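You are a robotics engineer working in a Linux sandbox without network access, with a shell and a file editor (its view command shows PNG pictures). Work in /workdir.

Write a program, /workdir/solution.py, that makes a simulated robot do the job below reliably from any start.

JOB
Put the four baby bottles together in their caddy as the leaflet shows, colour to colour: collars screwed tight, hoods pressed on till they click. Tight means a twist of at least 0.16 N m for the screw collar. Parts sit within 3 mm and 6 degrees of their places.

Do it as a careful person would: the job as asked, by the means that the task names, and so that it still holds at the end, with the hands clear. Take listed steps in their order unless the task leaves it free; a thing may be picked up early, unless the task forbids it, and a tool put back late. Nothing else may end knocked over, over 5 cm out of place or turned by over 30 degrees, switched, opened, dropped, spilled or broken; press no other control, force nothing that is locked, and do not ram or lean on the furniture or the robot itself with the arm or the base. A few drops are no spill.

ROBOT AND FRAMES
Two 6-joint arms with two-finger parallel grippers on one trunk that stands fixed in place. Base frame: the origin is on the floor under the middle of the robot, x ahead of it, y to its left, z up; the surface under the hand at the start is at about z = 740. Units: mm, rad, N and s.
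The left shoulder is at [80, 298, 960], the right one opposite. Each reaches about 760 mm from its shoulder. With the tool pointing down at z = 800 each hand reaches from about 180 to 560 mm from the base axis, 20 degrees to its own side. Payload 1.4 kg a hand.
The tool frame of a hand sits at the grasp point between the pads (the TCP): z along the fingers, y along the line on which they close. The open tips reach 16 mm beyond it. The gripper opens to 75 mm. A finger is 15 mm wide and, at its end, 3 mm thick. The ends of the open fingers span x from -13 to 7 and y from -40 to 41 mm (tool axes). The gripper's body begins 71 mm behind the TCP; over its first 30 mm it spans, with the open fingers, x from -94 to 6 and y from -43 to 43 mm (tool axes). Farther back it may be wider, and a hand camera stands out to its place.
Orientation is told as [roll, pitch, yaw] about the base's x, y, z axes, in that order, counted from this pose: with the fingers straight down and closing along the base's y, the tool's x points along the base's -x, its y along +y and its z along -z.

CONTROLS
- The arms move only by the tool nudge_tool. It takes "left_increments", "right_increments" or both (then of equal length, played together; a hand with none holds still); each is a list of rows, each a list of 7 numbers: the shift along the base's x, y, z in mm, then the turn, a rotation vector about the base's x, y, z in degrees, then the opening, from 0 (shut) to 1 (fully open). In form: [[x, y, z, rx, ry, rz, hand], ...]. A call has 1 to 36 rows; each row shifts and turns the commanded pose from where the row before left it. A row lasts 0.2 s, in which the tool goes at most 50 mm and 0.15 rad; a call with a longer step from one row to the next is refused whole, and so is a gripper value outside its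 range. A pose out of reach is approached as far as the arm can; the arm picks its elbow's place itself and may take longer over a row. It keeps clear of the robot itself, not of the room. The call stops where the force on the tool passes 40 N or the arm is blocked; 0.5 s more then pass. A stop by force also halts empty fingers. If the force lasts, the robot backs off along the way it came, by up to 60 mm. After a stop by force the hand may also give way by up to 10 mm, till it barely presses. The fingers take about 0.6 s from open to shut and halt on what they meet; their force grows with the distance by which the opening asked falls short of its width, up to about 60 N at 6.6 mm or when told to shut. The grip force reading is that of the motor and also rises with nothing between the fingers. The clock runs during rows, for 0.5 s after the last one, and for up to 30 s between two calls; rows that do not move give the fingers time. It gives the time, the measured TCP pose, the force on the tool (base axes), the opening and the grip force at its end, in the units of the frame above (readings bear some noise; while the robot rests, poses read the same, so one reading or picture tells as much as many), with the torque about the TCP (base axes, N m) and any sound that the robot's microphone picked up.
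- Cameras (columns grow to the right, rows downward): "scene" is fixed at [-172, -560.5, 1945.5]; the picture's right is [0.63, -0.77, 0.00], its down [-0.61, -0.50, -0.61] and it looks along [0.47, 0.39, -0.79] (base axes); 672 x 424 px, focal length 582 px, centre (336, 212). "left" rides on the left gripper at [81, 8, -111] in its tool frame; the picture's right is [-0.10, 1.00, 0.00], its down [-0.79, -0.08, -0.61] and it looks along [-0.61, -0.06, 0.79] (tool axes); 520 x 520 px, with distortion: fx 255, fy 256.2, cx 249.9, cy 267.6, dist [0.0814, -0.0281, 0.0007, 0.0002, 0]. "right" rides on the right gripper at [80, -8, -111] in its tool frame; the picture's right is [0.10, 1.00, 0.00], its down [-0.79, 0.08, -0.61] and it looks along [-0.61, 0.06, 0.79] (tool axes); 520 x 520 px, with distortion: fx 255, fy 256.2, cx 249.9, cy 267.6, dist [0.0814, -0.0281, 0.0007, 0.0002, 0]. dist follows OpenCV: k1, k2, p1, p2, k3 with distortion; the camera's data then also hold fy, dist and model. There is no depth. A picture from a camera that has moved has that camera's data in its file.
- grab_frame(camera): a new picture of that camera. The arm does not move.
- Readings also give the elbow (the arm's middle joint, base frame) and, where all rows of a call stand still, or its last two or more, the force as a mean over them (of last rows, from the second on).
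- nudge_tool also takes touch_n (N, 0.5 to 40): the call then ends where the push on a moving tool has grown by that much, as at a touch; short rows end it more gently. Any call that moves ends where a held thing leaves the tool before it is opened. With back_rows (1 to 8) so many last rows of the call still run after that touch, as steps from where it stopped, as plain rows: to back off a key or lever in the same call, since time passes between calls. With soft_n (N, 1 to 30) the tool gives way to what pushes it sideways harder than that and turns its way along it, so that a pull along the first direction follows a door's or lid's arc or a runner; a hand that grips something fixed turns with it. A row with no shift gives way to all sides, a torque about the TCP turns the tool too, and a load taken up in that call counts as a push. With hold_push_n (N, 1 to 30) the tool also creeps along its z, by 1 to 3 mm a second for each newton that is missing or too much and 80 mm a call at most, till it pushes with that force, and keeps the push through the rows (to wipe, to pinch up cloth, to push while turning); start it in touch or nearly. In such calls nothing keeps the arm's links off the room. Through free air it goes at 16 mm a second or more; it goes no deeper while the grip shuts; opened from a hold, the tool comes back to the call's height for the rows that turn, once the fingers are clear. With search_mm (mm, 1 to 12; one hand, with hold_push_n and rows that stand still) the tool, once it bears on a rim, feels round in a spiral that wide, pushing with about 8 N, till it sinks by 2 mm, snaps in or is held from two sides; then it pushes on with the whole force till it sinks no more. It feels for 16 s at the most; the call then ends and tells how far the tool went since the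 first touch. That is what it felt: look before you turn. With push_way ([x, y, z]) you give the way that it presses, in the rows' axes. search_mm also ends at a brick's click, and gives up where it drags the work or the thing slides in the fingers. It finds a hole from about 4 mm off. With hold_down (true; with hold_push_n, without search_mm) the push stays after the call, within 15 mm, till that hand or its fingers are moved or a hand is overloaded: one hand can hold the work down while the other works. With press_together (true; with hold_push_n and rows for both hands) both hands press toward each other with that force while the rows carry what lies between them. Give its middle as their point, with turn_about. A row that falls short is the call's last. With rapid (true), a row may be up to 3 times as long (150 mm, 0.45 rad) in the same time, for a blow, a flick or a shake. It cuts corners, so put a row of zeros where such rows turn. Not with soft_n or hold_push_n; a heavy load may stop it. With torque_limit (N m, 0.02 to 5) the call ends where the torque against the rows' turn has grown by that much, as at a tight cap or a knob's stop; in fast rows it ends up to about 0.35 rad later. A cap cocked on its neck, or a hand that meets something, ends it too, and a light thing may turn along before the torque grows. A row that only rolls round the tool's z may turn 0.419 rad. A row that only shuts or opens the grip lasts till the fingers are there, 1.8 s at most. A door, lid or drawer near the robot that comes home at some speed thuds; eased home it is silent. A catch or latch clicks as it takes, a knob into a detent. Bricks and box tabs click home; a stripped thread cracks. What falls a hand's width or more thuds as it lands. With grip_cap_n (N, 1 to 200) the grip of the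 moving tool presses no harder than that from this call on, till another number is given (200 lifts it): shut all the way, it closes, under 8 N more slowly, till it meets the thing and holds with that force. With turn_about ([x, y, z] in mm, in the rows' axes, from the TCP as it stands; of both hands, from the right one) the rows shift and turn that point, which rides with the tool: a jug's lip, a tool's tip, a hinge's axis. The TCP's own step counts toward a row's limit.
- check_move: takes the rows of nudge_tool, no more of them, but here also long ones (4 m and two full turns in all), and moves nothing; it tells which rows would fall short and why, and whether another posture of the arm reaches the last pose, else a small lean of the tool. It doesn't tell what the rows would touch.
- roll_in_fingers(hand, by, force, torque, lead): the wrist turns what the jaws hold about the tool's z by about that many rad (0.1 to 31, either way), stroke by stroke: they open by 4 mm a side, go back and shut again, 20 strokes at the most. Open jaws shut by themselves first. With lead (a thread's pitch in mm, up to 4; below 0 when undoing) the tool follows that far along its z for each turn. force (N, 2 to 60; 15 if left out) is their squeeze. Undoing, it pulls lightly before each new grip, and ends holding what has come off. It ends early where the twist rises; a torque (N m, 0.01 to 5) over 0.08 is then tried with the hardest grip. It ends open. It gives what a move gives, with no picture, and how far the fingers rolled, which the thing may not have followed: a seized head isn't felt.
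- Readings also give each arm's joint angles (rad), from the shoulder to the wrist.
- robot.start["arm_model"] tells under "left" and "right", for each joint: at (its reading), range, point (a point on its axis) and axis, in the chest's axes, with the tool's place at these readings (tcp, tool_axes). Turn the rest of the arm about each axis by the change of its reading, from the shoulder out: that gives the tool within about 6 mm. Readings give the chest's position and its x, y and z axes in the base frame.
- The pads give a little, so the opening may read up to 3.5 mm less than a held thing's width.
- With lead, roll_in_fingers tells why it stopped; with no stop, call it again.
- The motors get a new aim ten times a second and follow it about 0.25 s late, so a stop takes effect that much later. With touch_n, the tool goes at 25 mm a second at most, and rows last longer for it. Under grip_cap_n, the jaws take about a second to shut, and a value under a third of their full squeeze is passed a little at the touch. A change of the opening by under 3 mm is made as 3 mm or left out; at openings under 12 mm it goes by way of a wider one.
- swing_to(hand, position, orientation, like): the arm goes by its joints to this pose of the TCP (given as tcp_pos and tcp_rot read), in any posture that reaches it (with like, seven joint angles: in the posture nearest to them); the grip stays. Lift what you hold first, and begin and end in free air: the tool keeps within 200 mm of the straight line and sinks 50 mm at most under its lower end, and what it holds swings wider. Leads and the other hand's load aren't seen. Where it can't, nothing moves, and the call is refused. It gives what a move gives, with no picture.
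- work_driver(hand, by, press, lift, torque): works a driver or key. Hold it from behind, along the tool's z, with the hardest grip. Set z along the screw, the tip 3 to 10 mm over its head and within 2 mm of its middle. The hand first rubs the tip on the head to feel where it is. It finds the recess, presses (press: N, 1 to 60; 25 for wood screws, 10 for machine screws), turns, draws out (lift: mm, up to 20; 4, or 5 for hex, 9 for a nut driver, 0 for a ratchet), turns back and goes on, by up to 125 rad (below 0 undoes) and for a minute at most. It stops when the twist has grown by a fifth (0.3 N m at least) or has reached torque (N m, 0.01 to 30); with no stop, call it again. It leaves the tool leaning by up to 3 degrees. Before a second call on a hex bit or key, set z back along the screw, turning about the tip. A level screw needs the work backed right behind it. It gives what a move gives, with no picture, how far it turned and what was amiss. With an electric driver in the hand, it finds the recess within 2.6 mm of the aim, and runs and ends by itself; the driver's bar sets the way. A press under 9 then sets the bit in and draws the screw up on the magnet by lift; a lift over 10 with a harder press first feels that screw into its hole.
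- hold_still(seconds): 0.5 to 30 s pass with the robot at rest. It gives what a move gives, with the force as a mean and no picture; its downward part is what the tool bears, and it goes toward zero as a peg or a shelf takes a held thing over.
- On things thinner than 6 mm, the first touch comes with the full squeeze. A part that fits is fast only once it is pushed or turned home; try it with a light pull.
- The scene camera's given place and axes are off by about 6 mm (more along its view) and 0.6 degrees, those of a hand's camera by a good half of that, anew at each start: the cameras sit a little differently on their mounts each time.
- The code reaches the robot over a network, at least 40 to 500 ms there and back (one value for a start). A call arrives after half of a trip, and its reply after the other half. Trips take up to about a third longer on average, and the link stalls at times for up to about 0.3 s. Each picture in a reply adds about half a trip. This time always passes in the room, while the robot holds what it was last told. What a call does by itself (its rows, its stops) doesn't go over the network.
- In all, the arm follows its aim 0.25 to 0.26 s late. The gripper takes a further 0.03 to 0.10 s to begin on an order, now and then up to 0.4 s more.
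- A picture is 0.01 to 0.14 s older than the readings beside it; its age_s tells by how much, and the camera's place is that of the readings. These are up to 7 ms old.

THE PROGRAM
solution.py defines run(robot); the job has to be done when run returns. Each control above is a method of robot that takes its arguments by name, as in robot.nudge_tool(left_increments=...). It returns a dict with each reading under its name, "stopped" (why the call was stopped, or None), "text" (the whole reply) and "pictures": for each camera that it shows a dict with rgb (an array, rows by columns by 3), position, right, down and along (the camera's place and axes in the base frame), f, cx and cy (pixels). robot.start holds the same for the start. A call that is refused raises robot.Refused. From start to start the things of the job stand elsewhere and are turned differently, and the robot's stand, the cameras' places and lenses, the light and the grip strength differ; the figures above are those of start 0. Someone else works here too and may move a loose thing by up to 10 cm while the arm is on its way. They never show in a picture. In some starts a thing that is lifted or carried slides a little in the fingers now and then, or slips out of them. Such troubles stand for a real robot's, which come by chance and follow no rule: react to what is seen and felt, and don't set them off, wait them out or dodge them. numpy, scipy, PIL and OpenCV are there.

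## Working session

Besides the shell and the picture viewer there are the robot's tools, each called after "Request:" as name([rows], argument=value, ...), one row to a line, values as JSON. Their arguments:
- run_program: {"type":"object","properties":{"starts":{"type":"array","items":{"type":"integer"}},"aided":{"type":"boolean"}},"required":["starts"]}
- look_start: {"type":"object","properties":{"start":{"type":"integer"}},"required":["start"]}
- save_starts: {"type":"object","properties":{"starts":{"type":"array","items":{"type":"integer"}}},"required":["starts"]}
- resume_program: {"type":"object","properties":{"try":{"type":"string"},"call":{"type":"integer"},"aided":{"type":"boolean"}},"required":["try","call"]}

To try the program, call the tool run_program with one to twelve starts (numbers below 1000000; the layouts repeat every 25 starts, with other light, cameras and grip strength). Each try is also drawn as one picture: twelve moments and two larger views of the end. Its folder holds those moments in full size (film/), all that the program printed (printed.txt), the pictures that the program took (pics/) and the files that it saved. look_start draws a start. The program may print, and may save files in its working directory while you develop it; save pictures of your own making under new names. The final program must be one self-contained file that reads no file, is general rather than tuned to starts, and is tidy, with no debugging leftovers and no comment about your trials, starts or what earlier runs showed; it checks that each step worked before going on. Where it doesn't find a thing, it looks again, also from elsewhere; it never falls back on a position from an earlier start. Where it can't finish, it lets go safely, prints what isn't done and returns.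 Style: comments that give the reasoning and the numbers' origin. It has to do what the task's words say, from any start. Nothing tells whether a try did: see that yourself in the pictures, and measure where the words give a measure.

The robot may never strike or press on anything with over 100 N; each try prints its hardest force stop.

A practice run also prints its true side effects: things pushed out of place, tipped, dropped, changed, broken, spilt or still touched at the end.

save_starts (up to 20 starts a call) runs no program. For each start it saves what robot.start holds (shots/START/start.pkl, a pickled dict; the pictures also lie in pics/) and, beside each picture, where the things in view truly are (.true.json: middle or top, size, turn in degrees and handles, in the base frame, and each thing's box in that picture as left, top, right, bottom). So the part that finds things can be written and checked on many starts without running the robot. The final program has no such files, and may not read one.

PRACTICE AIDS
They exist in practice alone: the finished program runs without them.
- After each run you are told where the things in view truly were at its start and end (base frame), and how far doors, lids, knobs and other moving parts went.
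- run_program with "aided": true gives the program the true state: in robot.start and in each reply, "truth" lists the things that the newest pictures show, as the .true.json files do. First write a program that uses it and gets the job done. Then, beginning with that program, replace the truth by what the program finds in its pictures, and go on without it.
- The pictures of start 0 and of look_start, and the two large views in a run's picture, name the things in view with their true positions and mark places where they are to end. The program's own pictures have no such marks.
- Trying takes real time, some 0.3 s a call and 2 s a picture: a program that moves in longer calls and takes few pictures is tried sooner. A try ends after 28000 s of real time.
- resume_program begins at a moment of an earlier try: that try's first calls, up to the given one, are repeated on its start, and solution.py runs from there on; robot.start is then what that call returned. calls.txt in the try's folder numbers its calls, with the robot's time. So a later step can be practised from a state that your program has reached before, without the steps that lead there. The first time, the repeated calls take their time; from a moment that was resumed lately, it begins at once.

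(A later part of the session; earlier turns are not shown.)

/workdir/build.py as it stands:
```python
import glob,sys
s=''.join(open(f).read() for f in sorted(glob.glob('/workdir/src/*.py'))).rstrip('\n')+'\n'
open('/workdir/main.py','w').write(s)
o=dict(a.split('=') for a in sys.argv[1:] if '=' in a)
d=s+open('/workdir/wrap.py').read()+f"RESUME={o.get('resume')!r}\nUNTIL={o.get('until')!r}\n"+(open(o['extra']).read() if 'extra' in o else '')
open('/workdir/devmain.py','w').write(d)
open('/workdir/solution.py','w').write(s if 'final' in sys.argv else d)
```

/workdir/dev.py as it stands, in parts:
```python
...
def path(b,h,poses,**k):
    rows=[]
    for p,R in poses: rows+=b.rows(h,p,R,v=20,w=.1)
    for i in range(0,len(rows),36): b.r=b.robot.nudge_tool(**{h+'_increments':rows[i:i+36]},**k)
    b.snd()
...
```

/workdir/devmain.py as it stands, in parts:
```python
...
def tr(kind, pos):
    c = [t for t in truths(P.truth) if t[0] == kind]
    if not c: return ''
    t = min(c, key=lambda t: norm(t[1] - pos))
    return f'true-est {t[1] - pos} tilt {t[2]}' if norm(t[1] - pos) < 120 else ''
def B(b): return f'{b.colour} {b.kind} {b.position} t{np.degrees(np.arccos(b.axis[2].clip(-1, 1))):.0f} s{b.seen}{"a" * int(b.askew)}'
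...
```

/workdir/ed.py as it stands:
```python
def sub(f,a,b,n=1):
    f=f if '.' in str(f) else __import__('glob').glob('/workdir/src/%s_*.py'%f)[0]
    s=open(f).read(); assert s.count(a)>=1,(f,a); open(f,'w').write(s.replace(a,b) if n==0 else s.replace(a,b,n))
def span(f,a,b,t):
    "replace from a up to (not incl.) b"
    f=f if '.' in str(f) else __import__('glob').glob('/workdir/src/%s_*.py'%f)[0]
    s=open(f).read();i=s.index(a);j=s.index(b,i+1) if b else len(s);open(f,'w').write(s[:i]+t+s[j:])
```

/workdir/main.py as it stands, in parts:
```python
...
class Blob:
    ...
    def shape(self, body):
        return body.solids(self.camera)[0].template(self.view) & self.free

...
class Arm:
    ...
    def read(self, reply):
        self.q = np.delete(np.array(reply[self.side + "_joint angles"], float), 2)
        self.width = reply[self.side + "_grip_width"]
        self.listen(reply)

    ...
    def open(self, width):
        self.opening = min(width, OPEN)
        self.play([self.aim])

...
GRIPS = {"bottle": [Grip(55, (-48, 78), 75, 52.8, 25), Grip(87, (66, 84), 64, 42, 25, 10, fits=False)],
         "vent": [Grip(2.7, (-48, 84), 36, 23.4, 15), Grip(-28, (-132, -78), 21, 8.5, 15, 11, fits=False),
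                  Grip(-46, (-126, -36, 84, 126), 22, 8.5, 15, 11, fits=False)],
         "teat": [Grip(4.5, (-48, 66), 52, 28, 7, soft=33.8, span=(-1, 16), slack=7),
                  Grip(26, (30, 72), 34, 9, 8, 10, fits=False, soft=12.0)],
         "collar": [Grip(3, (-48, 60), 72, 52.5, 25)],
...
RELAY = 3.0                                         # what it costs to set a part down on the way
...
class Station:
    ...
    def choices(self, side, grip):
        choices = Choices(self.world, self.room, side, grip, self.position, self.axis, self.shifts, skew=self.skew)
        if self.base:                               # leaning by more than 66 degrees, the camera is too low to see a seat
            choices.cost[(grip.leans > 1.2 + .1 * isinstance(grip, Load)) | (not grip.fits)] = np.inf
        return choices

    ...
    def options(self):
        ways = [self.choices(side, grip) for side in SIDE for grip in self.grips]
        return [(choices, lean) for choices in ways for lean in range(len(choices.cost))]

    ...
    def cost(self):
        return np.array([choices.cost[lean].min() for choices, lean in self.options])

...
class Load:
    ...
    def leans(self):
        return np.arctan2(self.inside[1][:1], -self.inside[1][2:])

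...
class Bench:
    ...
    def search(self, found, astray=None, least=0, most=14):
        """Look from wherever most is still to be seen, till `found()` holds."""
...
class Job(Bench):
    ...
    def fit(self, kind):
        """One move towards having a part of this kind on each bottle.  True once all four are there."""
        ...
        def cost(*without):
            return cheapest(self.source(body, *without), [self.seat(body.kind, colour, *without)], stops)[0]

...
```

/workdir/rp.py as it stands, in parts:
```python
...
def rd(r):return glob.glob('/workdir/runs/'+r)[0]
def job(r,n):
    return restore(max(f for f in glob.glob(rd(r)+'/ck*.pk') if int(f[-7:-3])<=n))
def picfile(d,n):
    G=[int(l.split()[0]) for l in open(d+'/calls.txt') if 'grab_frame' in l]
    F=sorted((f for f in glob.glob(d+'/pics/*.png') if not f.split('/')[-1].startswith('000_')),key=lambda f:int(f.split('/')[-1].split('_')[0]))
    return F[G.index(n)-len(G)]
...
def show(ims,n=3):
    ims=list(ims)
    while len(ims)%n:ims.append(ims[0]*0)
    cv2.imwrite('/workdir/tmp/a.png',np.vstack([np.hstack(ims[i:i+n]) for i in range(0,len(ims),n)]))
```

Request:
run_program(starts=[101,76], aided=true)

```text
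start 101: the program ran to its end; ended at 1309 s after 637 calls; force stops 0; side effects: none; picture: runs/074_start101/film.png
truly, at the start (base frame, mm): bottle caddy middle [546.0, 72.0, 756.0], turned -91.0 degrees; baby bottle middle [448.0, 56.0, 790.0], turned -24.0 degrees; vent tube middle [573.0, -411.0, 753.0], turned -154.0 degrees; teat middle [759.0, -341.0, 760.0], turned 165.0 degrees; baby bottle middle [389.0, 438.0, 790.0], turned 174.0 degrees; vent tube middle [423.0, -374.0, 753.0], turned -105.0 degrees; teat middle [445.0, -34.0, 760.0], turned -82.0 degrees; baby bottle middle [686.0, 243.0, 790.0], turned -164.0 degrees; vent tube middle [497.0, -397.0, 753.0], turned -75.0 degrees; teat middle [670.0, -3.0, 760.0], turned 117.0 degrees; baby bottle middle [512.0, 466.0, 790.0], turned 55.0 degrees; vent tube middle [369.0, -297.0, 753.0], turned -87.0 degrees; teat middle [556.0, -146.0, 760.0], turned 21.0 degrees; screw collar middle [359.0, -146.0, 749.0], turned 83.0 degrees; bottle hood middle [403.0, 306.0, 764.0], turned 78.0 degrees; screw collar middle [484.0, -197.0, 749.0], turned 3.0 degrees
truly, at the end (base frame, mm): bottle caddy middle [513.0, 84.0, 756.0], turned -100.0 degrees; baby bottle middle [533.0, 205.0, 798.0], turned 37.0 degrees; vent tube middle [534.0, 204.0, 816.0], turned 77.0 degrees; teat middle [504.0, 43.0, 870.0], turned -133.0 degrees; baby bottle middle [519.0, 125.0, 798.0], turned 129.0 degrees; vent tube middle [504.0, 43.0, 816.0], turned 72.0 degrees; teat middle [534.0, 204.0, 870.0], turned -37.0 degrees; baby bottle middle [505.0, 43.0, 798.0], turned -164.0 degrees; vent tube middle [491.0, -38.0, 816.0], turned -166.0 degrees; teat middle [519.0, 124.0, 870.0], turned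 119.0 degrees; baby bottle middle [491.0, -38.0, 798.0], turned -5.0 degrees; vent tube middle [519.0, 124.0, 816.0], turned 73.0 degrees; teat middle [491.0, -39.0, 870.0], turned 39.0 degrees; screw collar middle [359.0, -146.0, 749.0], turned 83.0 degrees; bottle hood middle [403.0, 306.0, 764.0], turned 78.0 degrees; screw collar middle [484.0, -197.0, 749.0], turned 3.0 degrees
Trying again: the right arm stopped: something is in the way.
END calls 637 clock 1308 real 773 wait 658

start 76: the program ran to its end; ended at 1054 s after 540 calls; force stops 0; side effects: none; picture: runs/074_start76/film.png
truly, at the start (base frame, mm): bottle caddy middle [546.0, 72.0, 756.0], turned -91.0 degrees; baby bottle middle [448.0, 56.0, 790.0], turned -24.0 degrees; vent tube middle [573.0, -411.0, 753.0], turned -154.0 degrees; teat middle [759.0, -341.0, 760.0], turned 165.0 degrees; baby bottle middle [389.0, 438.0, 790.0], turned 174.0 degrees; vent tube middle [423.0, -374.0, 753.0], turned -105.0 degrees; teat middle [445.0, -34.0, 760.0], turned -82.0 degrees; baby bottle middle [686.0, 243.0, 790.0], turned -164.0 degrees; vent tube middle [497.0, -397.0, 753.0], turned -75.0 degrees; teat middle [670.0, -3.0, 760.0], turned 117.0 degrees; baby bottle middle [512.0, 466.0, 790.0], turned 55.0 degrees; vent tube middle [369.0, -297.0, 753.0], turned -87.0 degrees; teat middle [556.0, -146.0, 760.0], turned 21.0 degrees; screw collar middle [359.0, -146.0, 749.0], turned 83.0 degrees; bottle hood middle [403.0, 306.0, 764.0], turned 78.0 degrees; screw collar middle [484.0, -197.0, 749.0], turned 3.0 degrees
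truly, at the end (base frame, mm): bottle caddy middle [514.0, 84.0, 756.0], turned -101.0 degrees; baby bottle middle [535.0, 205.0, 798.0], turned -1.0 degrees; vent tube middle [535.0, 205.0, 816.0], turned 79.0 degrees; teat middle [520.0, 125.0, 870.0], turned 111.0 degrees; baby bottle middle [520.0, 125.0, 798.0], turned 107.0 degrees; vent tube middle [491.0, -37.0, 816.0], turned -160.0 degrees; teat middle [535.0, 205.0, 870.0], turned -17.0 degrees; baby bottle middle [505.0, 44.0, 798.0], turned 129.0 degrees; vent tube middle [506.0, 44.0, 816.0], turned 71.0 degrees; teat middle [506.0, 44.0, 870.0], turned 118.0 degrees; baby bottle middle [490.0, -37.0, 798.0], turned -5.0 degrees; vent tube middle [520.0, 125.0, 816.0], turned 65.0 degrees; teat middle [490.0, -37.0, 870.0], turned 39.0 degrees; screw collar middle [359.0, -146.0, 749.0], turned 83.0 degrees; bottle hood middle [403.0, 306.0, 764.0], turned 78.0 degrees; screw collar middle [484.0, -197.0, 749.0], turned 3.0 degrees
Trying again: the tan teat is not where it was.
END calls 540 clock 1054 real 705 wait 560
```

```bash
cd /workdir; for r in 074_start101 074_start76; do echo $r; grep -n "take grip 4.5\|take grip 26\|TROUBLE" runs/$r/log.txt | cut -c1-130; done; awk '/approach right tan teat \[ *7[56]/{c=1} c' runs/074_start101/log.txt | sed 's/true-est/T/g; s/  */ /g' | cut -c1-250 | head -60
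```

```text
074_start101
42: 100    232  take grip 4.5 lean 6.0 open 52 cost 0.0 0.0 RELAY [ 430.  -135.   739.5] [0. 0. 1.]
294: 462    955  take grip 4.5 lean 18.0 open 52 cost 0.1 0.1 seat [480.2 -39.5 849.1] [0. 0. 1.]
320: 507   1043  take grip 4.5 lean 24.0 open 52 cost 0.2 0.1 seat [522.9 202.9 849.2] [0. 0. 1.]
339: 530   1092  take grip 4.5 lean 48.0 open 52 cost 0.5 0.5 seat [508.5 123.1 849. ] [0. 0. 1.]
359: 560   1150  take grip 4.5 lean 48.0 open 52 cost 2.6 0.5 seat [494.9  41.4 848.6] [0. 0. 1.]
367: 579   1192 TROUBLE the right arm stopped: something is in the way
370: 580   1194  take grip 26 lean 54.0 open 34 cost 2.6 0.4 RELAY [385.   75.  739.5] [0. 0. 1.]
387: 611   1256  take grip 4.5 lean 18.0 open 52 cost 0.1 0.1 seat [494.9  41.4 848.6] [0. 0. 1.]
074_start76
28:  67    129  take grip 4.5 lean 6.0 open 52 cost 0.0 0.0 RELAY [ 430.  -135.   739.5] [0. 0. 1.]
32:  72    144 TROUBLE the tan teat is not where it was
249: 350    673  take grip 4.5 lean 12.0 open 52 cost 0.0 0.0 seat [525.2 203.1 849.3] [0. 0. 1.]
271: 379    724  take grip 4.5 lean 18.0 open 52 cost 0.1 0.1 seat [479.  -38.5 849.2] [0. 0. 1.]
289: 401    762  take grip 4.5 lean 48.0 open 52 cost 0.5 0.5 seat [493.8  41.7 849.2] [0. 0. 1.]
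310: 429    810  take grip 4.5 lean 48.0 open 52 cost 3.1 0.5 seat [509.6 123.3 849.3] [0. 0. 1.]
367: 518   1019  take grip 4.5 lean 18.0 open 52 cost 0.1 0.1 seat [509.6 123.5 849.3] [0. 0. 1.]
```

```bash
cd /workdir && sed -n 339,392p runs/074_start101/log.txt | sed 's/true-est/T/g; s/  */ /g' | cut -c1-240 | grep -v "search\|== fit"; echo; sed -n 310,368p runs/074_start76/log.txt | sed 's/true-est/T/g; s/  */ /g' | cut -c1-240| grep -v "search\|== fit"
```

```text
 530 1092 take grip 4.5 lean 48.0 open 52 cost 0.5 0.5 seat [508.5 123.1 849. ] [0. 0. 1.]
 531 1098 approach right tan teat [658.1 -4.8 740.2] t0 s62 q [ 44. 125. 90. 6. 140. -19.]
 533 1104 look r n1 | +tan teat [658.1 -4.8 740.2] t0 s63 T [11.9 1.8 -0.2] tilt 0
 535 1107 look r n2 | +tan teat [658.8 -3.2 740.2] t0 s64 T [11.2 0.2 -0.2] tilt 0
 537 1111 look r n3 | +tan teat [659. -3.7 740.1] t1 s65 T [11. 0.7 -0.1] tilt 0
 540 1116 look r n2 | +tan teat [659.3 -3.4 740.1] t1 s66 T [10.7 0.4 -0.1] tilt 0
 541 1118 shut 28.9 4.5
 542 1120 line [ 0.1 -0.4 -84.5] w 25.2
 543 1120 look r n1 load ok in [12.1 0.1 19.6] a-47.7 w25.2 at [658.9 -4. 755.9] T [10.7 0.9 -0.9] tilt 1 1.00/53 0.68/45 | Xtan teat [659.3 -3.4 740.1] t1 s66 T [10.4 0.3 14.9] tilt 1
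 543 1120 put q [ 80. 84. 124. 14. 168. 5.] [508.5 123.1 849. ] [0. 0. 1.]
 546 1126 look r n4 sig [0.2 0.3 0.2] load ok in [11.5 0.4 19.7] a-46.0 w25.2 at [507.6 124.2 878.6] T [11.1 1.7 0.4] tilt 1 0.68/45 0.91/60 | +pink bottle [508.5 123.2 747.5] t0 s39 T [10.5 1.8 0.5] tilt 0
 550 1133 look r n4 sig [0.2 0.3 0.2] load ok in [11.5 0.4 19.7] a-45.7 w25.2 at [507.6 122.8 858.8] T [10.5 0.7 0.2] tilt 3 0.91/60 0.95/63 | +pink bottle [508.4 123.2 747.5] t0 s40 T [10.6 1.8 0.5] tilt 0
 555 1145 settle 5 off [ 0.6 -1. -1.2]
 556 1145 look r n4 sig [0.2 0.3 0.2] load ok in [11.3 0.4 19.9] a-44.9 w25.2 at [507. 122.5 859.6] T [10.1 2.1 -0.5] tilt 3 0.95/63 0.97/64 | +pink bottle [508.4 123.2 747.5] t0 s41 T [10.6 1.8 0.5] tilt 0
 560 1150 look r n6 | -pink bottle [508.5 123.4 747.5] t0 s41 T [10.5 1.6 0.5] tilt 0 | +tan teat [506.2 121.1 850.9] t1 s2 T [12.8 2.9 -0.9] tilt 0
 560 1150 seated True [ -2.3 -2.3 103.4] tan teat [506.2 121.1 850.9] t1 s2
 560 1150 seated True [ -2.3 -2.3 103.4] tan teat [506.2 121.1 850.9] t1 s2
 560 1150 take grip 4.5 lean 48.0 open 52 cost 2.6 0.5 seat [494.9 41.4 848.6] [0. 0. 1.]
 560 1150 approach right tan teat [ 746. -342.7 740.2] t0 s26 q [-11. 143. 53. 28. 130. -31.]
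 562 1157 look r n2 | +tan teat [ 746. -342.6 740.2] t0 s27 T [13. 1.6 -0.2] tilt 0
 564 1160 look r n1 | +tan teat [ 746. -342.7 740.2] t0 s28 T [13. 1.7 -0.2] tilt 0
 568 1170 settle 4 off [-1. 1. 1.8]
 569 1170 look r n0 | -tan teat [ 746. -342.7 740.2] t0 s28 T [13. 1.7 -0.2] tilt 0
 574 1183 settle 5 off [-1.2 0. -6.1]
 575 1183 look r n0 | -tan teat [ 746. -342.7 740.2] t0 s28 T [13. 1.7 -0.2] tilt 0
 579 1192 TROUBLE the right arm stopped: something is in the way
 580 1194 take grip 26 lean 54.0 open 34 cost 2.6 0.4 RELAY [385. 75. 739.5] [0. 0. 1.]
 580 1194 approach right tan teat [ 746. -342.7 740.2] t0 s28 q [ 4. 132. 74. 11. 202. 30.]
 583 1201 look r n2 | +tan teat [ 744.4 -341.4 740.5] t1 s29 T [14.6 0.4 -0.5] tilt 0
 586 1209 settle 3 off [-0.1 -0.8 -2.8]
 587 1209 look r n2 | +tan teat [ 745. -341.6 740.1] t1 s30 T [14. 0.6 -0.1] tilt 0
 591 1219 settle 4 off [ 1.1 -1.5 1.4]
 592 1219 look r n1 | -tan teat [ 745. -341.6 740.1] t1 s30 T [14. 0.6 -0.1] tilt 0
 597 1232 settle 5 off [-0.5 -0.6 0.1]
 598 1232 look r n1 | -tan teat [ 745. -341.7 740.2] t1 s30 T [14. 0.7 -0.2] tilt 0
 599 1234 shut 8.8 8.0
 600 1236 line [ -0.5 -3.3 -80.8] w 8.8
 601 1236 look r n1 load ok in [26. -0.8 31.5] a-52.1 w8.8 at [ 744.9 -344.7 761.3] T [12. 0.4 0.7] tilt 1 0.97/64 0.70/78 | Xtan teat [ 745. -341.7 740.2] t1 s30 T [11.9 -2.7 21.8] tilt 1
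 601 1236 put q [ 90. 65. 213. -64. 164. 4.] [385. 75. 739.5] [0. 0. 1.]
 603 1243 look r n2 load ok in [25.7 -0.7 32.1] a-51.8 w8.8 at [384.4 75.9 765.7] T [12.5 1.6 -1.6] tilt 3 0.70/78 0.68/75
 611 1256 look r n7 | +tan teat [387.8 77.6 739.7] t0 s2 T [10.2 0.4 0.3] tilt 0
 611 1256 take grip 4.5 lean 18.0 open 52 cost 0.1 0.1 seat [494.9 41.4 848.6] [0. 0. 1.]
 612 1265 approach left tan teat [387.8 77.6 739.7] t0 s2 q [ 60. 63. 190. 26. 159. 4.]
 614 1270 look l n8 | +tan teat [387.1 76.7 740.3] t0 s3 T [10.9 1.3 -0.3] tilt 0
 616 1273 look l n6 | +tan teat [387. 76.7 740.3] t0 s4 T [11. 1.3 -0.3] tilt 0
 618 1276 look l n3 | +tan teat [387. 76.7 740.3] t0 s5 T [11. 1.3 -0.3] tilt 0
 620 1279 look l n3 | +tan teat [387. 76.6 740.2] t0 s6 T [11. 1.4 -0.2] tilt 0

 429 810 take grip 4.5 lean 48.0 open 52 cost 3.1 0.5 seat [509.6 123.3 849.3] [0. 0. 1.]
 429 810 approach right tan teat [ 746. -343.5 740.1] t0 s19 q [ -9. 140. 60. 23. 141. -21.]
 431 816 look r n1 | +tan teat [ 746. -343.5 740.1] t0 s20 T [13. 2.5 -0.1] tilt 0
 433 819 look r n2 | +tan teat [ 744.9 -343.1 739.5] t1 s21 T [14.1 2.1 0.5] tilt 0
 436 826 settle 3 off [-1.2 -0.9 -1.3]
 437 826 look r n1 | +tan teat [ 747. -342.8 739. ] t0 s22 T [12. 1.8 1. ] tilt 0
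 440 834 settle 3 off [-0.9 -0.2 -1.1]
 441 834 look r n0 | -tan teat [ 747. -342.8 739. ] t0 s22 T [12. 1.8 1. ] tilt 0
 442 836 shut 28.4 8.7
 443 838 line [ -0.3 -0.1 -82. ] w 27.7
 444 838 look r n0 load ok in [ 9.8 -0.6 17.3] a-49.6 w27.7 at [ 747.5 -343.8 760.6] T [11.5 2.8 -0.6] tilt 0 0.88/58 0.98/53 | Xtan teat [ 747. -342.8 739. ] t0 s22 T [12. 1.8 21. ] tilt 0
 444 838 put q [ 74. 83. 129. 7. 143. -15.] [509.6 123.3 849.3] [0. 0. 1.]
 447 845 look r n3 sig [0.2 0.4 0.3] load ok in [11.6 0.1 16.6] a-53.3 w24.8 at [511.2 122. 878.7] T [18.6 9.8 -1.7] tilt 4 0.98/53 0.90/36 | +pink bottle [509.6 123.3 747.8] t0 s34 T [10.4 1.7 0.2] tilt 0
 451 853 look r n4 sig [0.2 0.3 0.2] load ok in [11.5 0.1 16.6] a-53.3 w24.8 at [508.3 124. 860.7] T [17.1 9.5 -0.6] tilt 2 0.90/36 0.89/41 | +pink bottle [509.6 123.3 747.8] t0 s35 T [10.4 1.7 0.2] tilt 0
 454 858 look r n4 sig [0.2 0.3 0.2] load ok in [10.3 0.2 16.7] a-50.6 w24.8 at [509.2 123.4 861.3] T [16. 8.3 -1.3] tilt 1 0.89/41 0.71/34 | +pink bottle [509.6 123.3 747.8] t0 s36 T [10.4 1.7 0.2] tilt 0
 459 870 settle 5 off [-0.1 1. 1.3]
 460 870 look r n4 sig [0.2 0.3 0.2] load ok in [10.3 -0.1 16.6] a-51.1 w24.8 at [507.8 122.9 861.5] T [16.7 9.3 -1.5] tilt 3 0.71/34 0.94/46 | +pink bottle [509.6 123.3 747.8] t0 s37 T [10.4 1.7 0.2] tilt 0
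 465 881 settle 5 off [ 0.7 -0.8 0.5]
 466 881 look r n3 sig [0.2 0.3 0.2] load ok in [10.7 -0.1 16.6] a-52.0 w24.8 at [509.5 120.8 861. ] T [17. 9.3 -2. ] tilt 3 0.94/46 0.96/50 | +pink bottle [509.6 123.3 747.8] t0 s38 T [10.4 1.7 0.2] tilt 0
 470 888 !! None ['heard: thud']
 472 890 look r n5 | +pink bottle [509.7 123.3 747.8] t0 s39 T [10.3 1.7 0.2] tilt 0 | -tan teat [508.3 122. 849.3] t0 s1 T [ -2.3 -78. 0.7] tilt 0
 474 896 look r n9
 477 909 look l n8
 477 909 STAND_UP tan teat [630.4 169.4 760.6] t116 s2a
 477 909 take grip 2 lean -90.0 open 60 cost 1.2 0.1 RELAY [418.5 45. 760.5] [-0.9 0. -0.4]
 477 909 approach left tan teat [630.4 169.4 760.6] t116 s2a q [ 19. 121. 81. 68. 133. -81.]
 479 933 look l n2 | +tan teat [630.5 169.4 760.5] t115 s3a T [15.9 7.4 -0.4] tilt 114
 481 936 look l n2 | +tan teat [630.5 169.4 760.7] t115 s4a T [15.9 7.4 -0.6] tilt 114
 483 939 look l n2 | +tan teat [630.5 169.3 760.7] t115 s5a T [15.9 7.4 -0.6] tilt 114
 485 942 look l n2 | +tan teat [630.6 169.3 760.7] t115 s6a T [15.8 7.4 -0.6] tilt 114
 486 945 shut 35.6 5.8
 487 946 line [ 0.3 -0.8 -80.9] w 32.3
 488 946 look l n1 load ok in [-10.2 0.4 7.5] a89.9 w32.3 at [632. 167.9 783.9] T [15.1 8.5 0.4] tilt 118 0.96/50 0.71/59 | Xtan teat [630.6 169.3 760.7] t115 s6a T [16.5 7.1 23.7] tilt 118
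 488 946 put q [ 67. 70. 178. 30. 183. 62.] [418.5 45. 760.5] [-0.9 0. -0.4]
 490 952 look l n7 load ok in [-9.9 -0.2 7.5] a92.9 w32.3 at [418.2 44.5 784.9] T [9.5 8.2 0.5] tilt 118 0.71/59 0.88/60
 497 964 look l n10 | +tan teat [414.3 35.6 760.8] t113 s2a T [ 7.3 18.3 -0.4] tilt 115
 497 964 STAND_UP tan teat [414.3 35.6 760.8] t113 s2a
 497 964 take grip 2 lean -66.0 open 60 cost 0.3 0.2 RELAY [355. 139.3 750.2] [0. 0.5 0.8]
 497 964 approach left tan teat [414.3 35.6 760.8] t113 s2a q [ 74. 59. 226. -51. 189. 31.]
 499 987 look l n8 | +tan teat [415.4 35.3 759.8] t114 s3a T [ 6.3 18.6 0.7] tilt 115
 501 990 look l n6 | -tan teat [415.4 35.3 759.8] t114 s3a T [ 6.3 18.6 0.7] tilt 115
 503 993 look l n4 | -tan teat [415.4 35.3 759.8] t114 s3a T [ 6.3 18.6 0.7] tilt 115
 506 998 look l n3 | -tan teat [415.4 35.3 759.8] t114 s3a T [ 6.3 18.6 0.7] tilt 115
 507 1001 shut 27.7 7.7
 508 1003 line [ 0.6 0.3 -81.2] w 27.1
 509 1003 look l n5 load UNSEEN in [-11.3 0. 12.7] a66.0 w27.1 at [415.8 35.4 780.2] T [11.9 17.9 -0.4] tilt 113 0.88/60 - | Xtan teat [415.4 35.3 759.8] t114 s3a T [12.3 18. 20. ] tilt 113
 509 1003 put q [ 77. 101. 144. 111. 199. -74.] [355. 139.3 750.2] [0. 0.5 0.8]
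 511 1008 look l n2 load ok in [-11.4 0. 13.5] a63.0 w27.1 at [355.1 141. 775.9] T [ 0.9 8.4 -4. ] tilt 31 - 0.75/43
 518 1019 look l n6 | +tan teat [357.2 134.6 740. ] t0 s2 T [10.8 1.4 0. ] tilt 0
 518 1019 take grip 4.5 lean 18.0 open 52 cost 0.1 0.1 seat [509.6 123.5 849.3] [0. 0. 1.]
 518 1019 approach left tan teat [357.2 134.6 740. ] t0 s2 q [ 51. 48. 218. 15. 157. -4.]
```

```bash
cd /workdir && awk '$1>=501 && $1<=535' runs/064_start26/log.txt | sed 's/true-est/T/g; s/  */ /g' | cut -c1-200 | grep -v "search\|== fit"|head -20; cat > tmp/t.py <<'EOF'
from rp import *
ims=[]
for r,ks in (('074_start76',(441,444,447,466)),('074_start101',(540,543,546,556)),('073_start101',(509,512,515,534))):
  d=rd(r)
  for k in ks:
    f=picfile(d,k);im=cv2.imread(f)
    c=cv2.resize(np.clip(im[185:305,185:315]*1.7,0,255).astype(np.uint8),None,fx=3,fy=3,interpolation=cv2.INTER_CUBIC);cv2.putText(c,f'{r[:3]}_{r[9:]} {k}',(5,22),0,.7,(0,255,255),2);ims.append(c)
show(ims,4)
EOF
./py tmp/t.py
```

```text
 501 978 look r n6 | +yellow bottle [532.9 42.4 747.6] t0 s28 T [11.1 3.6 0.4] tilt 0 | +tan teat [532.7 41.4 849.5] t1 s2 T [12.3 3.6 0.5] tilt 0
 501 978 seated True [ -0.2 -0.9 101.8] tan teat [532.7 41.4 849.5] t1 s2
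 501 978 seated True [ -0.2 -0.9 101.8] tan teat [532.7 41.4 849.5] t1 s2
 501 978 take grip 4.5 lean 48.0 open 52 cost 3.1 0.5 seat [558.9 120.4 849.1] [0. 0. 1.]
 501 978 approach right tan teat [ 744.8 -346.3 739.5] t1 s21 q [ -9. 140. 59. 22. 141. -21.]
 503 984 look r n1 | +tan teat [ 744.8 -346.3 739.5] t1 s22 T [14.2 5.3 0.5] tilt 0
 505 987 look r n1 | +tan teat [ 744.9 -346.3 739.5] t1 s23 T [14.1 5.3 0.5] tilt 0
 508 995 settle 3 off [-1.4 0.9 -0.9]
 509 995 look r n0 | -tan teat [ 744.9 -346.3 739.5] t1 s23 T [14.1 5.3 0.5] tilt 0
 514 1006 settle 5 off [-1.4 0.7 -5. ]
 515 1006 look r n0 | -tan teat [ 744.9 -346.3 739.5] t1 s23 T [14.1 5.3 0.5] tilt 0
 517 1009 look r n0 | -tan teat [ 744.9 -346.3 739.5] t1 s23 T [14.1 5.3 0.5] tilt 0
 518 1012 shut 26.7 11.5
 519 1013 line [ 1.3 -0.6 -79. ] w 24.4
 520 1013 look r n0 load ok in [11.7 -0. 19.4] a-47.1 w24.4 at [ 747.1 -346.7 765. ] T [11.8 8.3 -2. ] tilt 1 0.98/65 0.76/50 | Xtan teat [ 744.9 -346.3 739.5] t1 s23 T [14. 7.9 23.5] tilt 1
 520 1013 put q [ 71. 104. 86. 33. 151. -11.] [558.9 120.4 849.1] [0. 0. 1.]
 522 1019 look r n3 sig [0.3 0.4 0.3] load ok in [11.1 -0. 19.8] a-45.9 w24.4 at [560.6 120.9 881.6] T [15.7 8.5 -2.6] tilt 2 0.76/50 0.72/29 | +pink bottle [558.9 120.4 747.6] t0 s36 T [10.1 3.6 0.4]
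 527 1029 look r n4 sig [0.3 0.3 0.2] load ok in [13.4 -0.1 17.8] a-54.3 w24.4 at [556.5 118.5 861.1] T [20. 8.7 -1.7] tilt 12 0.73/44 0.63/38 | +pink bottle [558.9 120.4 747.6] t0 s37 T [10.1 3.6 0.4
 530 1037 settle 3 off [ 0. -0. 0.1]
 531 1037 look r n4 sig [0.3 0.3 0.2] load UNSEEN in [13.4 -0.1 17.8] a-54.3 w24.1 at [558.7 119.5 860.2] T [19.6 8.3 -0.9] tilt 10 0.63/38 - | +pink bottle [558.9 120.4 747.6] t0 s38 T [10.1 3.6 0.4]
```

View /workdir/tmp/a.png

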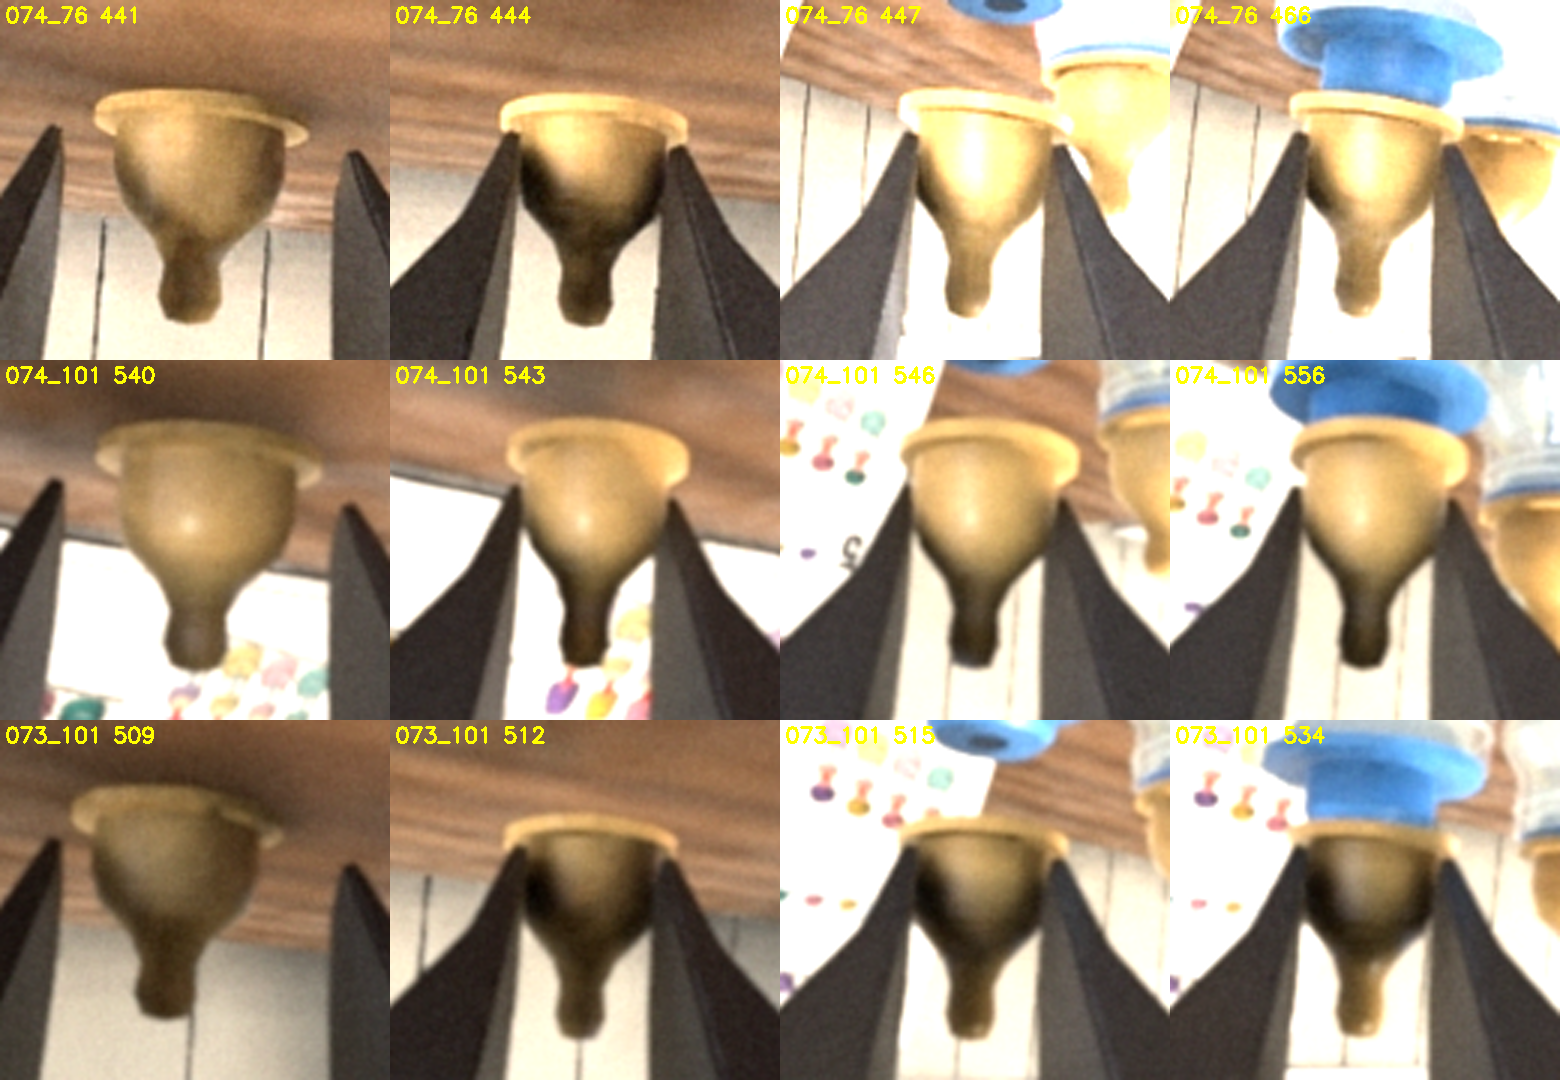

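```bash
cd /workdir && cat > tmp/ts2.py <<'EOF'
import glob,re,numpy as np,collections
v=lambda s:np.array(s[1:-1].split(),float)
rows=[]
for f in sorted(glob.glob('/workdir/runs/0[4-7]*/log.txt')):
    L=open(f).read().split('\n');run=f.split('/')[-2]
    if run in('058_start24','071_start70'):continue
    for i,l in enumerate(L):
        m=re.search(r'take grip (\S+) lean (\S+) open \d+ cost (\S+) .* seat',l)
        if not m:continue
        blk=[]
        for x in L[i+1:]:
            if '== fit' in x:break
            blk.append(x)
        t='\n'.join(blk)
        if 'put q' not in t or 'DROP' in t or 'shut' not in t:continue
        kind=re.search(r'approach \w+ \w+ (\w+)',t)[1]
        before=[x for x in t[:t.index('shut')].split('\n') if ' look ' in x]
        flags=''.join(x.split('| ')[1][0] for x in before)
        looks=[x for x in t[t.index('put q'):].split('\n') if ' load ' in x]
        if len(looks)<2:continue
        w=re.search(r'at (\[.*?\]) true-est (\[.*?\]) tilt (\d+)',looks[1]);b=re.search(r'\| .\w+ (?:bottle|cup) (\[.*?\]).*?true-est (\[.*?\])',looks[1])
        if not(w and b):continue
        e=np.hypot(*(v(w[2])-v(b[2]))[:2])
        rows.append((kind,run,int(l.split()[0]),float(m[2]),float(m[3]),flags,round(e,1)))
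for kind in('bottle','vent','teat','collar','hood'):
    R=[r for r in rows if r[0]==kind];print(kind,len(R))
    for name,g in (('last seen',lambda r:r[5][-1]=='+'),('last unseen',lambda r:r[5][-1]!='+'),('cost<1',lambda r:r[4]<1),('cost 1-2',lambda r:1<=r[4]<2),('cost>2',lambda r:r[4]>=2),('lean>=42',lambda r:r[3]>=42)):
        E=np.array([r[6] for r in R if g(r)])
        if len(E):print('   ',name,len(E),'median %.1f  >4: %d  >6: %d max %.1f'%(np.median(E),(E>4).sum(),(E>6).sum(),E.max()))
for r in rows:
    if r[0]=='teat' and (r[6]>4 or r[4]>=1):print(*r[1:])
EOF
./py tmp/ts2.py 2>/dev/null; sed -n 59,166p src/6_plan.py
```

```text
bottle 273
    last seen 271 median 1.3  >4: 3  >6: 1 max 8.4
    last unseen 2 median 1.9  >4: 0  >6: 0 max 2.5
    cost<1 266 median 1.3  >4: 2  >6: 0 max 5.9
    cost 1-2 7 median 2.5  >4: 1  >6: 1 max 8.4
    lean>=42 38 median 1.4  >4: 1  >6: 1 max 8.4
vent 306
    last seen 274 median 1.6  >4: 59  >6: 59 max 76.6
    last unseen 32 median 1.9  >4: 11  >6: 11 max 73.2
    cost<1 264 median 1.6  >4: 58  >6: 58 max 76.6
    cost 1-2 17 median 2.2  >4: 5  >6: 5 max 59.1
    cost>2 25 median 1.1  >4: 7  >6: 7 max 76.2
    lean>=42 223 median 1.7  >4: 55  >6: 55 max 76.6
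teat 206
    last seen 124 median 1.6  >4: 2  >6: 0 max 5.8
    last unseen 82 median 1.7  >4: 3  >6: 2 max 11.1
    cost<1 199 median 1.6  >4: 2  >6: 0 max 5.8
    cost 1-2 4 median 2.0  >4: 1  >6: 0 max 5.7
    cost>2 3 median 10.3  >4: 2  >6: 2 max 11.1
    lean>=42 28 median 2.6  >4: 5  >6: 2 max 11.1
collar 85
    last seen 67 median 1.1  >4: 5  >6: 5 max 85.2
    last unseen 18 median 1.8  >4: 1  >6: 1 max 81.4
    cost<1 83 median 1.1  >4: 6  >6: 6 max 85.2
    cost 1-2 2 median 1.4  >4: 0  >6: 0 max 2.1
    lean>=42 20 median 1.4  >4: 1  >6: 1 max 81.4
hood 72
    last seen 60 median 1.4  >4: 22  >6: 22 max 85.1
    last unseen 12 median 1.6  >4: 4  >6: 4 max 85.1
    cost<1 71 median 1.4  >4: 26  >6: 26 max 85.1
    cost 1-2 1 median 1.7  >4: 0  >6: 0 max 1.7
    lean>=42 5 median 81.4  >4: 3  >6: 3 max 81.8
053_start14 419 42.0 0.3 ++++ 5.8
056_start1 417 48.0 1.1 +--- 1.4
056_start10 567 48.0 1.5 ++-- 0.9
056_start22 421 42.0 0.2 ++++ 4.9
056_start22 555 48.0 1.2 ++-- 2.6
063_start35 410 48.0 2.5 ++-- 2.9
063_start47 565 48.0 1.2 ++--- 5.7
064_start26 501 48.0 3.1 ++--- 11.1
074_start76 429 48.0 3.1 +++- 10.3


class Choices:
    """All ways for one arm to take one grip at one place, with what each costs (inf: impossible).

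    `shifts` are further places, relative to this one, that the hand has to get to with the part.
    """

    def __init__(self, world, room, side, grip, position, axis, shifts=(), spins=SPINS, skew=0.0):
        self.side, self.grip = side, grip
        self.opening = grip.opening + 20 * abs(skew)    # a pad is up to 20 mm wide
        self.tools = grip.tools(position, axis, spins, skew)
        self.q = world.joints(side, self.tools)
        self.cost = np.full(self.tools.shape[:2], np.inf)
        self.back = np.zeros(self.tools.shape[:2] + (3,))
        index = np.nonzero((margins(self.q) > 0).all(-1))
        if not len(index[0]) or skew and grip.fits:
            return
        tools = self.tools[index]

        # What is already in the hand may lie a little off the plan, and there is no other grip to choose.
        least_elbow, least_rest, least_clear = (.17, .03, 1) if isinstance(grip, Load) else (.2, .05, 3)

        def strain(tools):
            """Near a joint's end the arm cannot correct its aim, and near things it must not err."""
            postures = world.joints(side, tools)
            left = margins(postures)
            elbow, rest = left[:, 2], np.delete(left, 2, 1).min(1)
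            clear = room.clearance(side, np.nan_to_num(postures), self.opening)
            cost = (np.maximum(.6 - elbow, 0) / .3) ** 2 + (np.maximum(.35 - elbow, 0) / .06) ** 2
            cost += (np.maximum(.2 - rest, 0) / .15) ** 2 + (np.maximum(12 - clear, 0) / 5) ** 2
            return np.where((elbow > least_elbow) & (rest > least_rest) & (clear >= least_clear), cost, np.inf)

        cost = np.max([strain(shifted(tools, shift)) for shift in [np.zeros(3), *shifts]], 0)
        keep = np.isfinite(cost)
        index, tools, cost = tuple(i[keep] for i in index), tools[keep], cost[keep]
        # The hand comes and goes along its fingers, where the camera keeps the part in view, or else upright.
        backs = np.array([unit(UP / 2 - tools[:, :3, 2]), UP + 0 * tools[:, :3, 2]]) * STANDOFF
        extra = np.array([np.maximum(strain(shifted(tools, back / 2)), strain(shifted(tools, back))) for back in backs])
        extra[1] += .8
        self.back[index] = backs[extra.argmin(0), np.arange(len(tools))]
        eyes = apply(shifted(tools, self.back[index] / 2), MOUNT[side][None, :3, 3])
        view = room.distance(eyes + np.linspace(.15, .75, 7)[:, None] * (position + 10 * UP - eyes)).min(1)
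        self.cost[index] = (np.maximum(cost, extra.min(0)) + 1.2 * (view < 4) + .08 * self.q[index][:, 5] ** 2
                            + .5 * np.arccos(-tools[:, 2, 2].clip(-1, 1)) ** 2
                            + grip.fits * .4 * (grip.leans[index[0]] - .25) ** 2 + 3 * abs(skew))
        for tool in room.shunned:
            distance, angle = gap(tools, tool)
            self.cost[index] += 4 * (distance < 30) * np.maximum(1 - angle / .8, 0)

    def best(self, lean):
        """For a lean: the least cost, the tool's pose, and the shift that takes it clear of the part."""
        spin = self.cost[lean].argmin()
        return self.cost[lean, spin], self.tools[lean, spin], self.back[lean, spin]


class Station:
    """A place where a part is, or could be put, with the cheapest way there for each arm, grip and lean."""

    def __init__(self, world, room, grips, position, axis, shifts, base=None, skew=0.0):
        self.world, self.room, self.grips = world, room, grips
        self.position, self.axis, self.shifts, self.skew = position, axis, shifts, skew
        self.base = base                            # the cup or bottle, if this is a seat

    def choices(self, side, grip):
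        choices = Choices(self.world, self.room, side, grip, self.position, self.axis, self.shifts, skew=self.skew)
        if self.base:                               # leaning by more than 66 degrees, the camera is too low to see a seat
            choices.cost[(grip.leans > 1.2 + .1 * isinstance(grip, Load)) | (not grip.fits)] = np.inf
        return choices

    @cached_property
    def options(self):
        ways = [self.choices(side, grip) for side in SIDE for grip in self.grips]
        return [(choices, lean) for choices in ways for lean in range(len(choices.cost))]

    @cached_property
    def cost(self):
        return np.array([choices.cost[lean].min() for choices, lean in self.options])

    def way(self, arm):
        """The best way here for the part in this arm's hand, as it lies there now."""
        return self.choices(arm.side, arm.load).best(0)


def cheapest(source, targets, stops):
    """The cost of the best way to one of the targets with up to two stops, and the station that it goes to first."""
    ends = np.array([target.cost for target in targets])
    totals = (source.cost + ends).min(1)
    if stops:
        costs = np.array([stop.cost for stop in stops])
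        onward = (costs + ends.min(0)).min(1) + RELAY
        onward = np.minimum(onward, ((costs[:, None] + costs).min(2) + onward).min(1) + RELAY)
        totals = np.r_[totals, (costs + source.cost).min(1) + onward]
    return totals.min(), (targets + stops)[totals.argmin()]


def aimed(tool, inside, position, axis):
    """The pose nearest to `tool` in which a part, lying in the hand as `inside`, is at this place."""
    rotation = turn(swing(tool[:3, :3] @ inside[1], axis)) @ tool[:3, :3]
    return pose(rotation, position - rotation @ inside[0])


# How far a part may have pivoted between the pads, and slid along them, and still be held.
PIVOTS = np.radians(np.arange(-63, 64, 7))
SLIDES = np.array([(x, 0, z) for x in range(-20, 21, 2) for z in range(-20, 21, 2)], float)


class Load:
```

```bash
cd /workdir && cat > tmp/e.py <<'EOF'
import sys;sys.path.insert(0,'/workdir')
from ed import *
sub(6,'''| (not grip.fits)] = np.inf
''','''| (not grip.fits)] = np.inf
        # From 39 degrees on the camera looks level at a teat, and its squeeze hides how far off it is.
        # It is let go above its seat and has to be right to 2 mm, so it is better set down and taken anew.
        if self.base and self.grips is GRIPS["teat"]:
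            choices.cost[grip.leans > .68] += 2 * RELAY
''')
EOF
./py tmp/e.py && python3 build.py final && cat > tmp/t.py <<'EOF'
from rp import *
for r,n in (('074_start76',429),('074_start76',401),('074_start101',530)):
    j=job(r,n)
    class Stop(Exception):pass
    def carry(b,so,ta):
        o=(so.cost+ta.cost).argmin();c,l=so.options[o];print(r,n,B(b),c.side,'grip',c.grip.height,'lean',np.degrees(c.grip.leans[l]).round(),'->','seat' if ta.base else 'relay',ta.position);raise Stop
    j.carry=carry;j.search=lambda *a,**k:True
    t=time.time()
    try:
        for _ in range(3):j.fit('teat')
    except Stop:print('%.1f s'%(time.time()-t))
EOF
./py tmp/t.py; cat > ends.py <<'EOF'
"end views of runs -> tmp/a.png"
import sys,cv2,numpy as np,glob
ims=[]
for d in sys.argv[1:]:
    f=sorted(glob.glob(f'/workdir/runs/{d}/film/*.png'))[-1];im=cv2.imread(f);h,w=im.shape[:2]
    im=cv2.resize(im[int(.1*h):int(.85*h),int(.25*w):int(.8*w)],(520,447),interpolation=cv2.INTER_CUBIC);cv2.putText(im,d,(5,20),0,.6,(0,255,255),2);ims.append(im)
while len(ims)%3:ims.append(ims[0]*0)
cv2.imwrite('/workdir/tmp/a.png',np.vstack([np.hstack(ims[i:i+3]) for i in range(0,len(ims),3)]))
EOF
./py ends.py 073_start100 073_start102 073_start103 073_start104 073_start105
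```

```text
074_start76 429 tan teat [ 745.99 -343.54  740.07] t0 s19 right grip 26 lean 54.0 -> relay [340.  210.  739.5]
2.7 s
074_start76 401 tan teat [658.13  -5.42 740.19] t0 s65 right grip 26 lean 48.0 -> relay [340.  210.  739.5]
2.9 s
074_start101 530 tan teat [658.08  -4.85 740.23] t0 s62 right grip 26 lean 48.0 -> relay [370.  135.  739.5]
2.9 s
```

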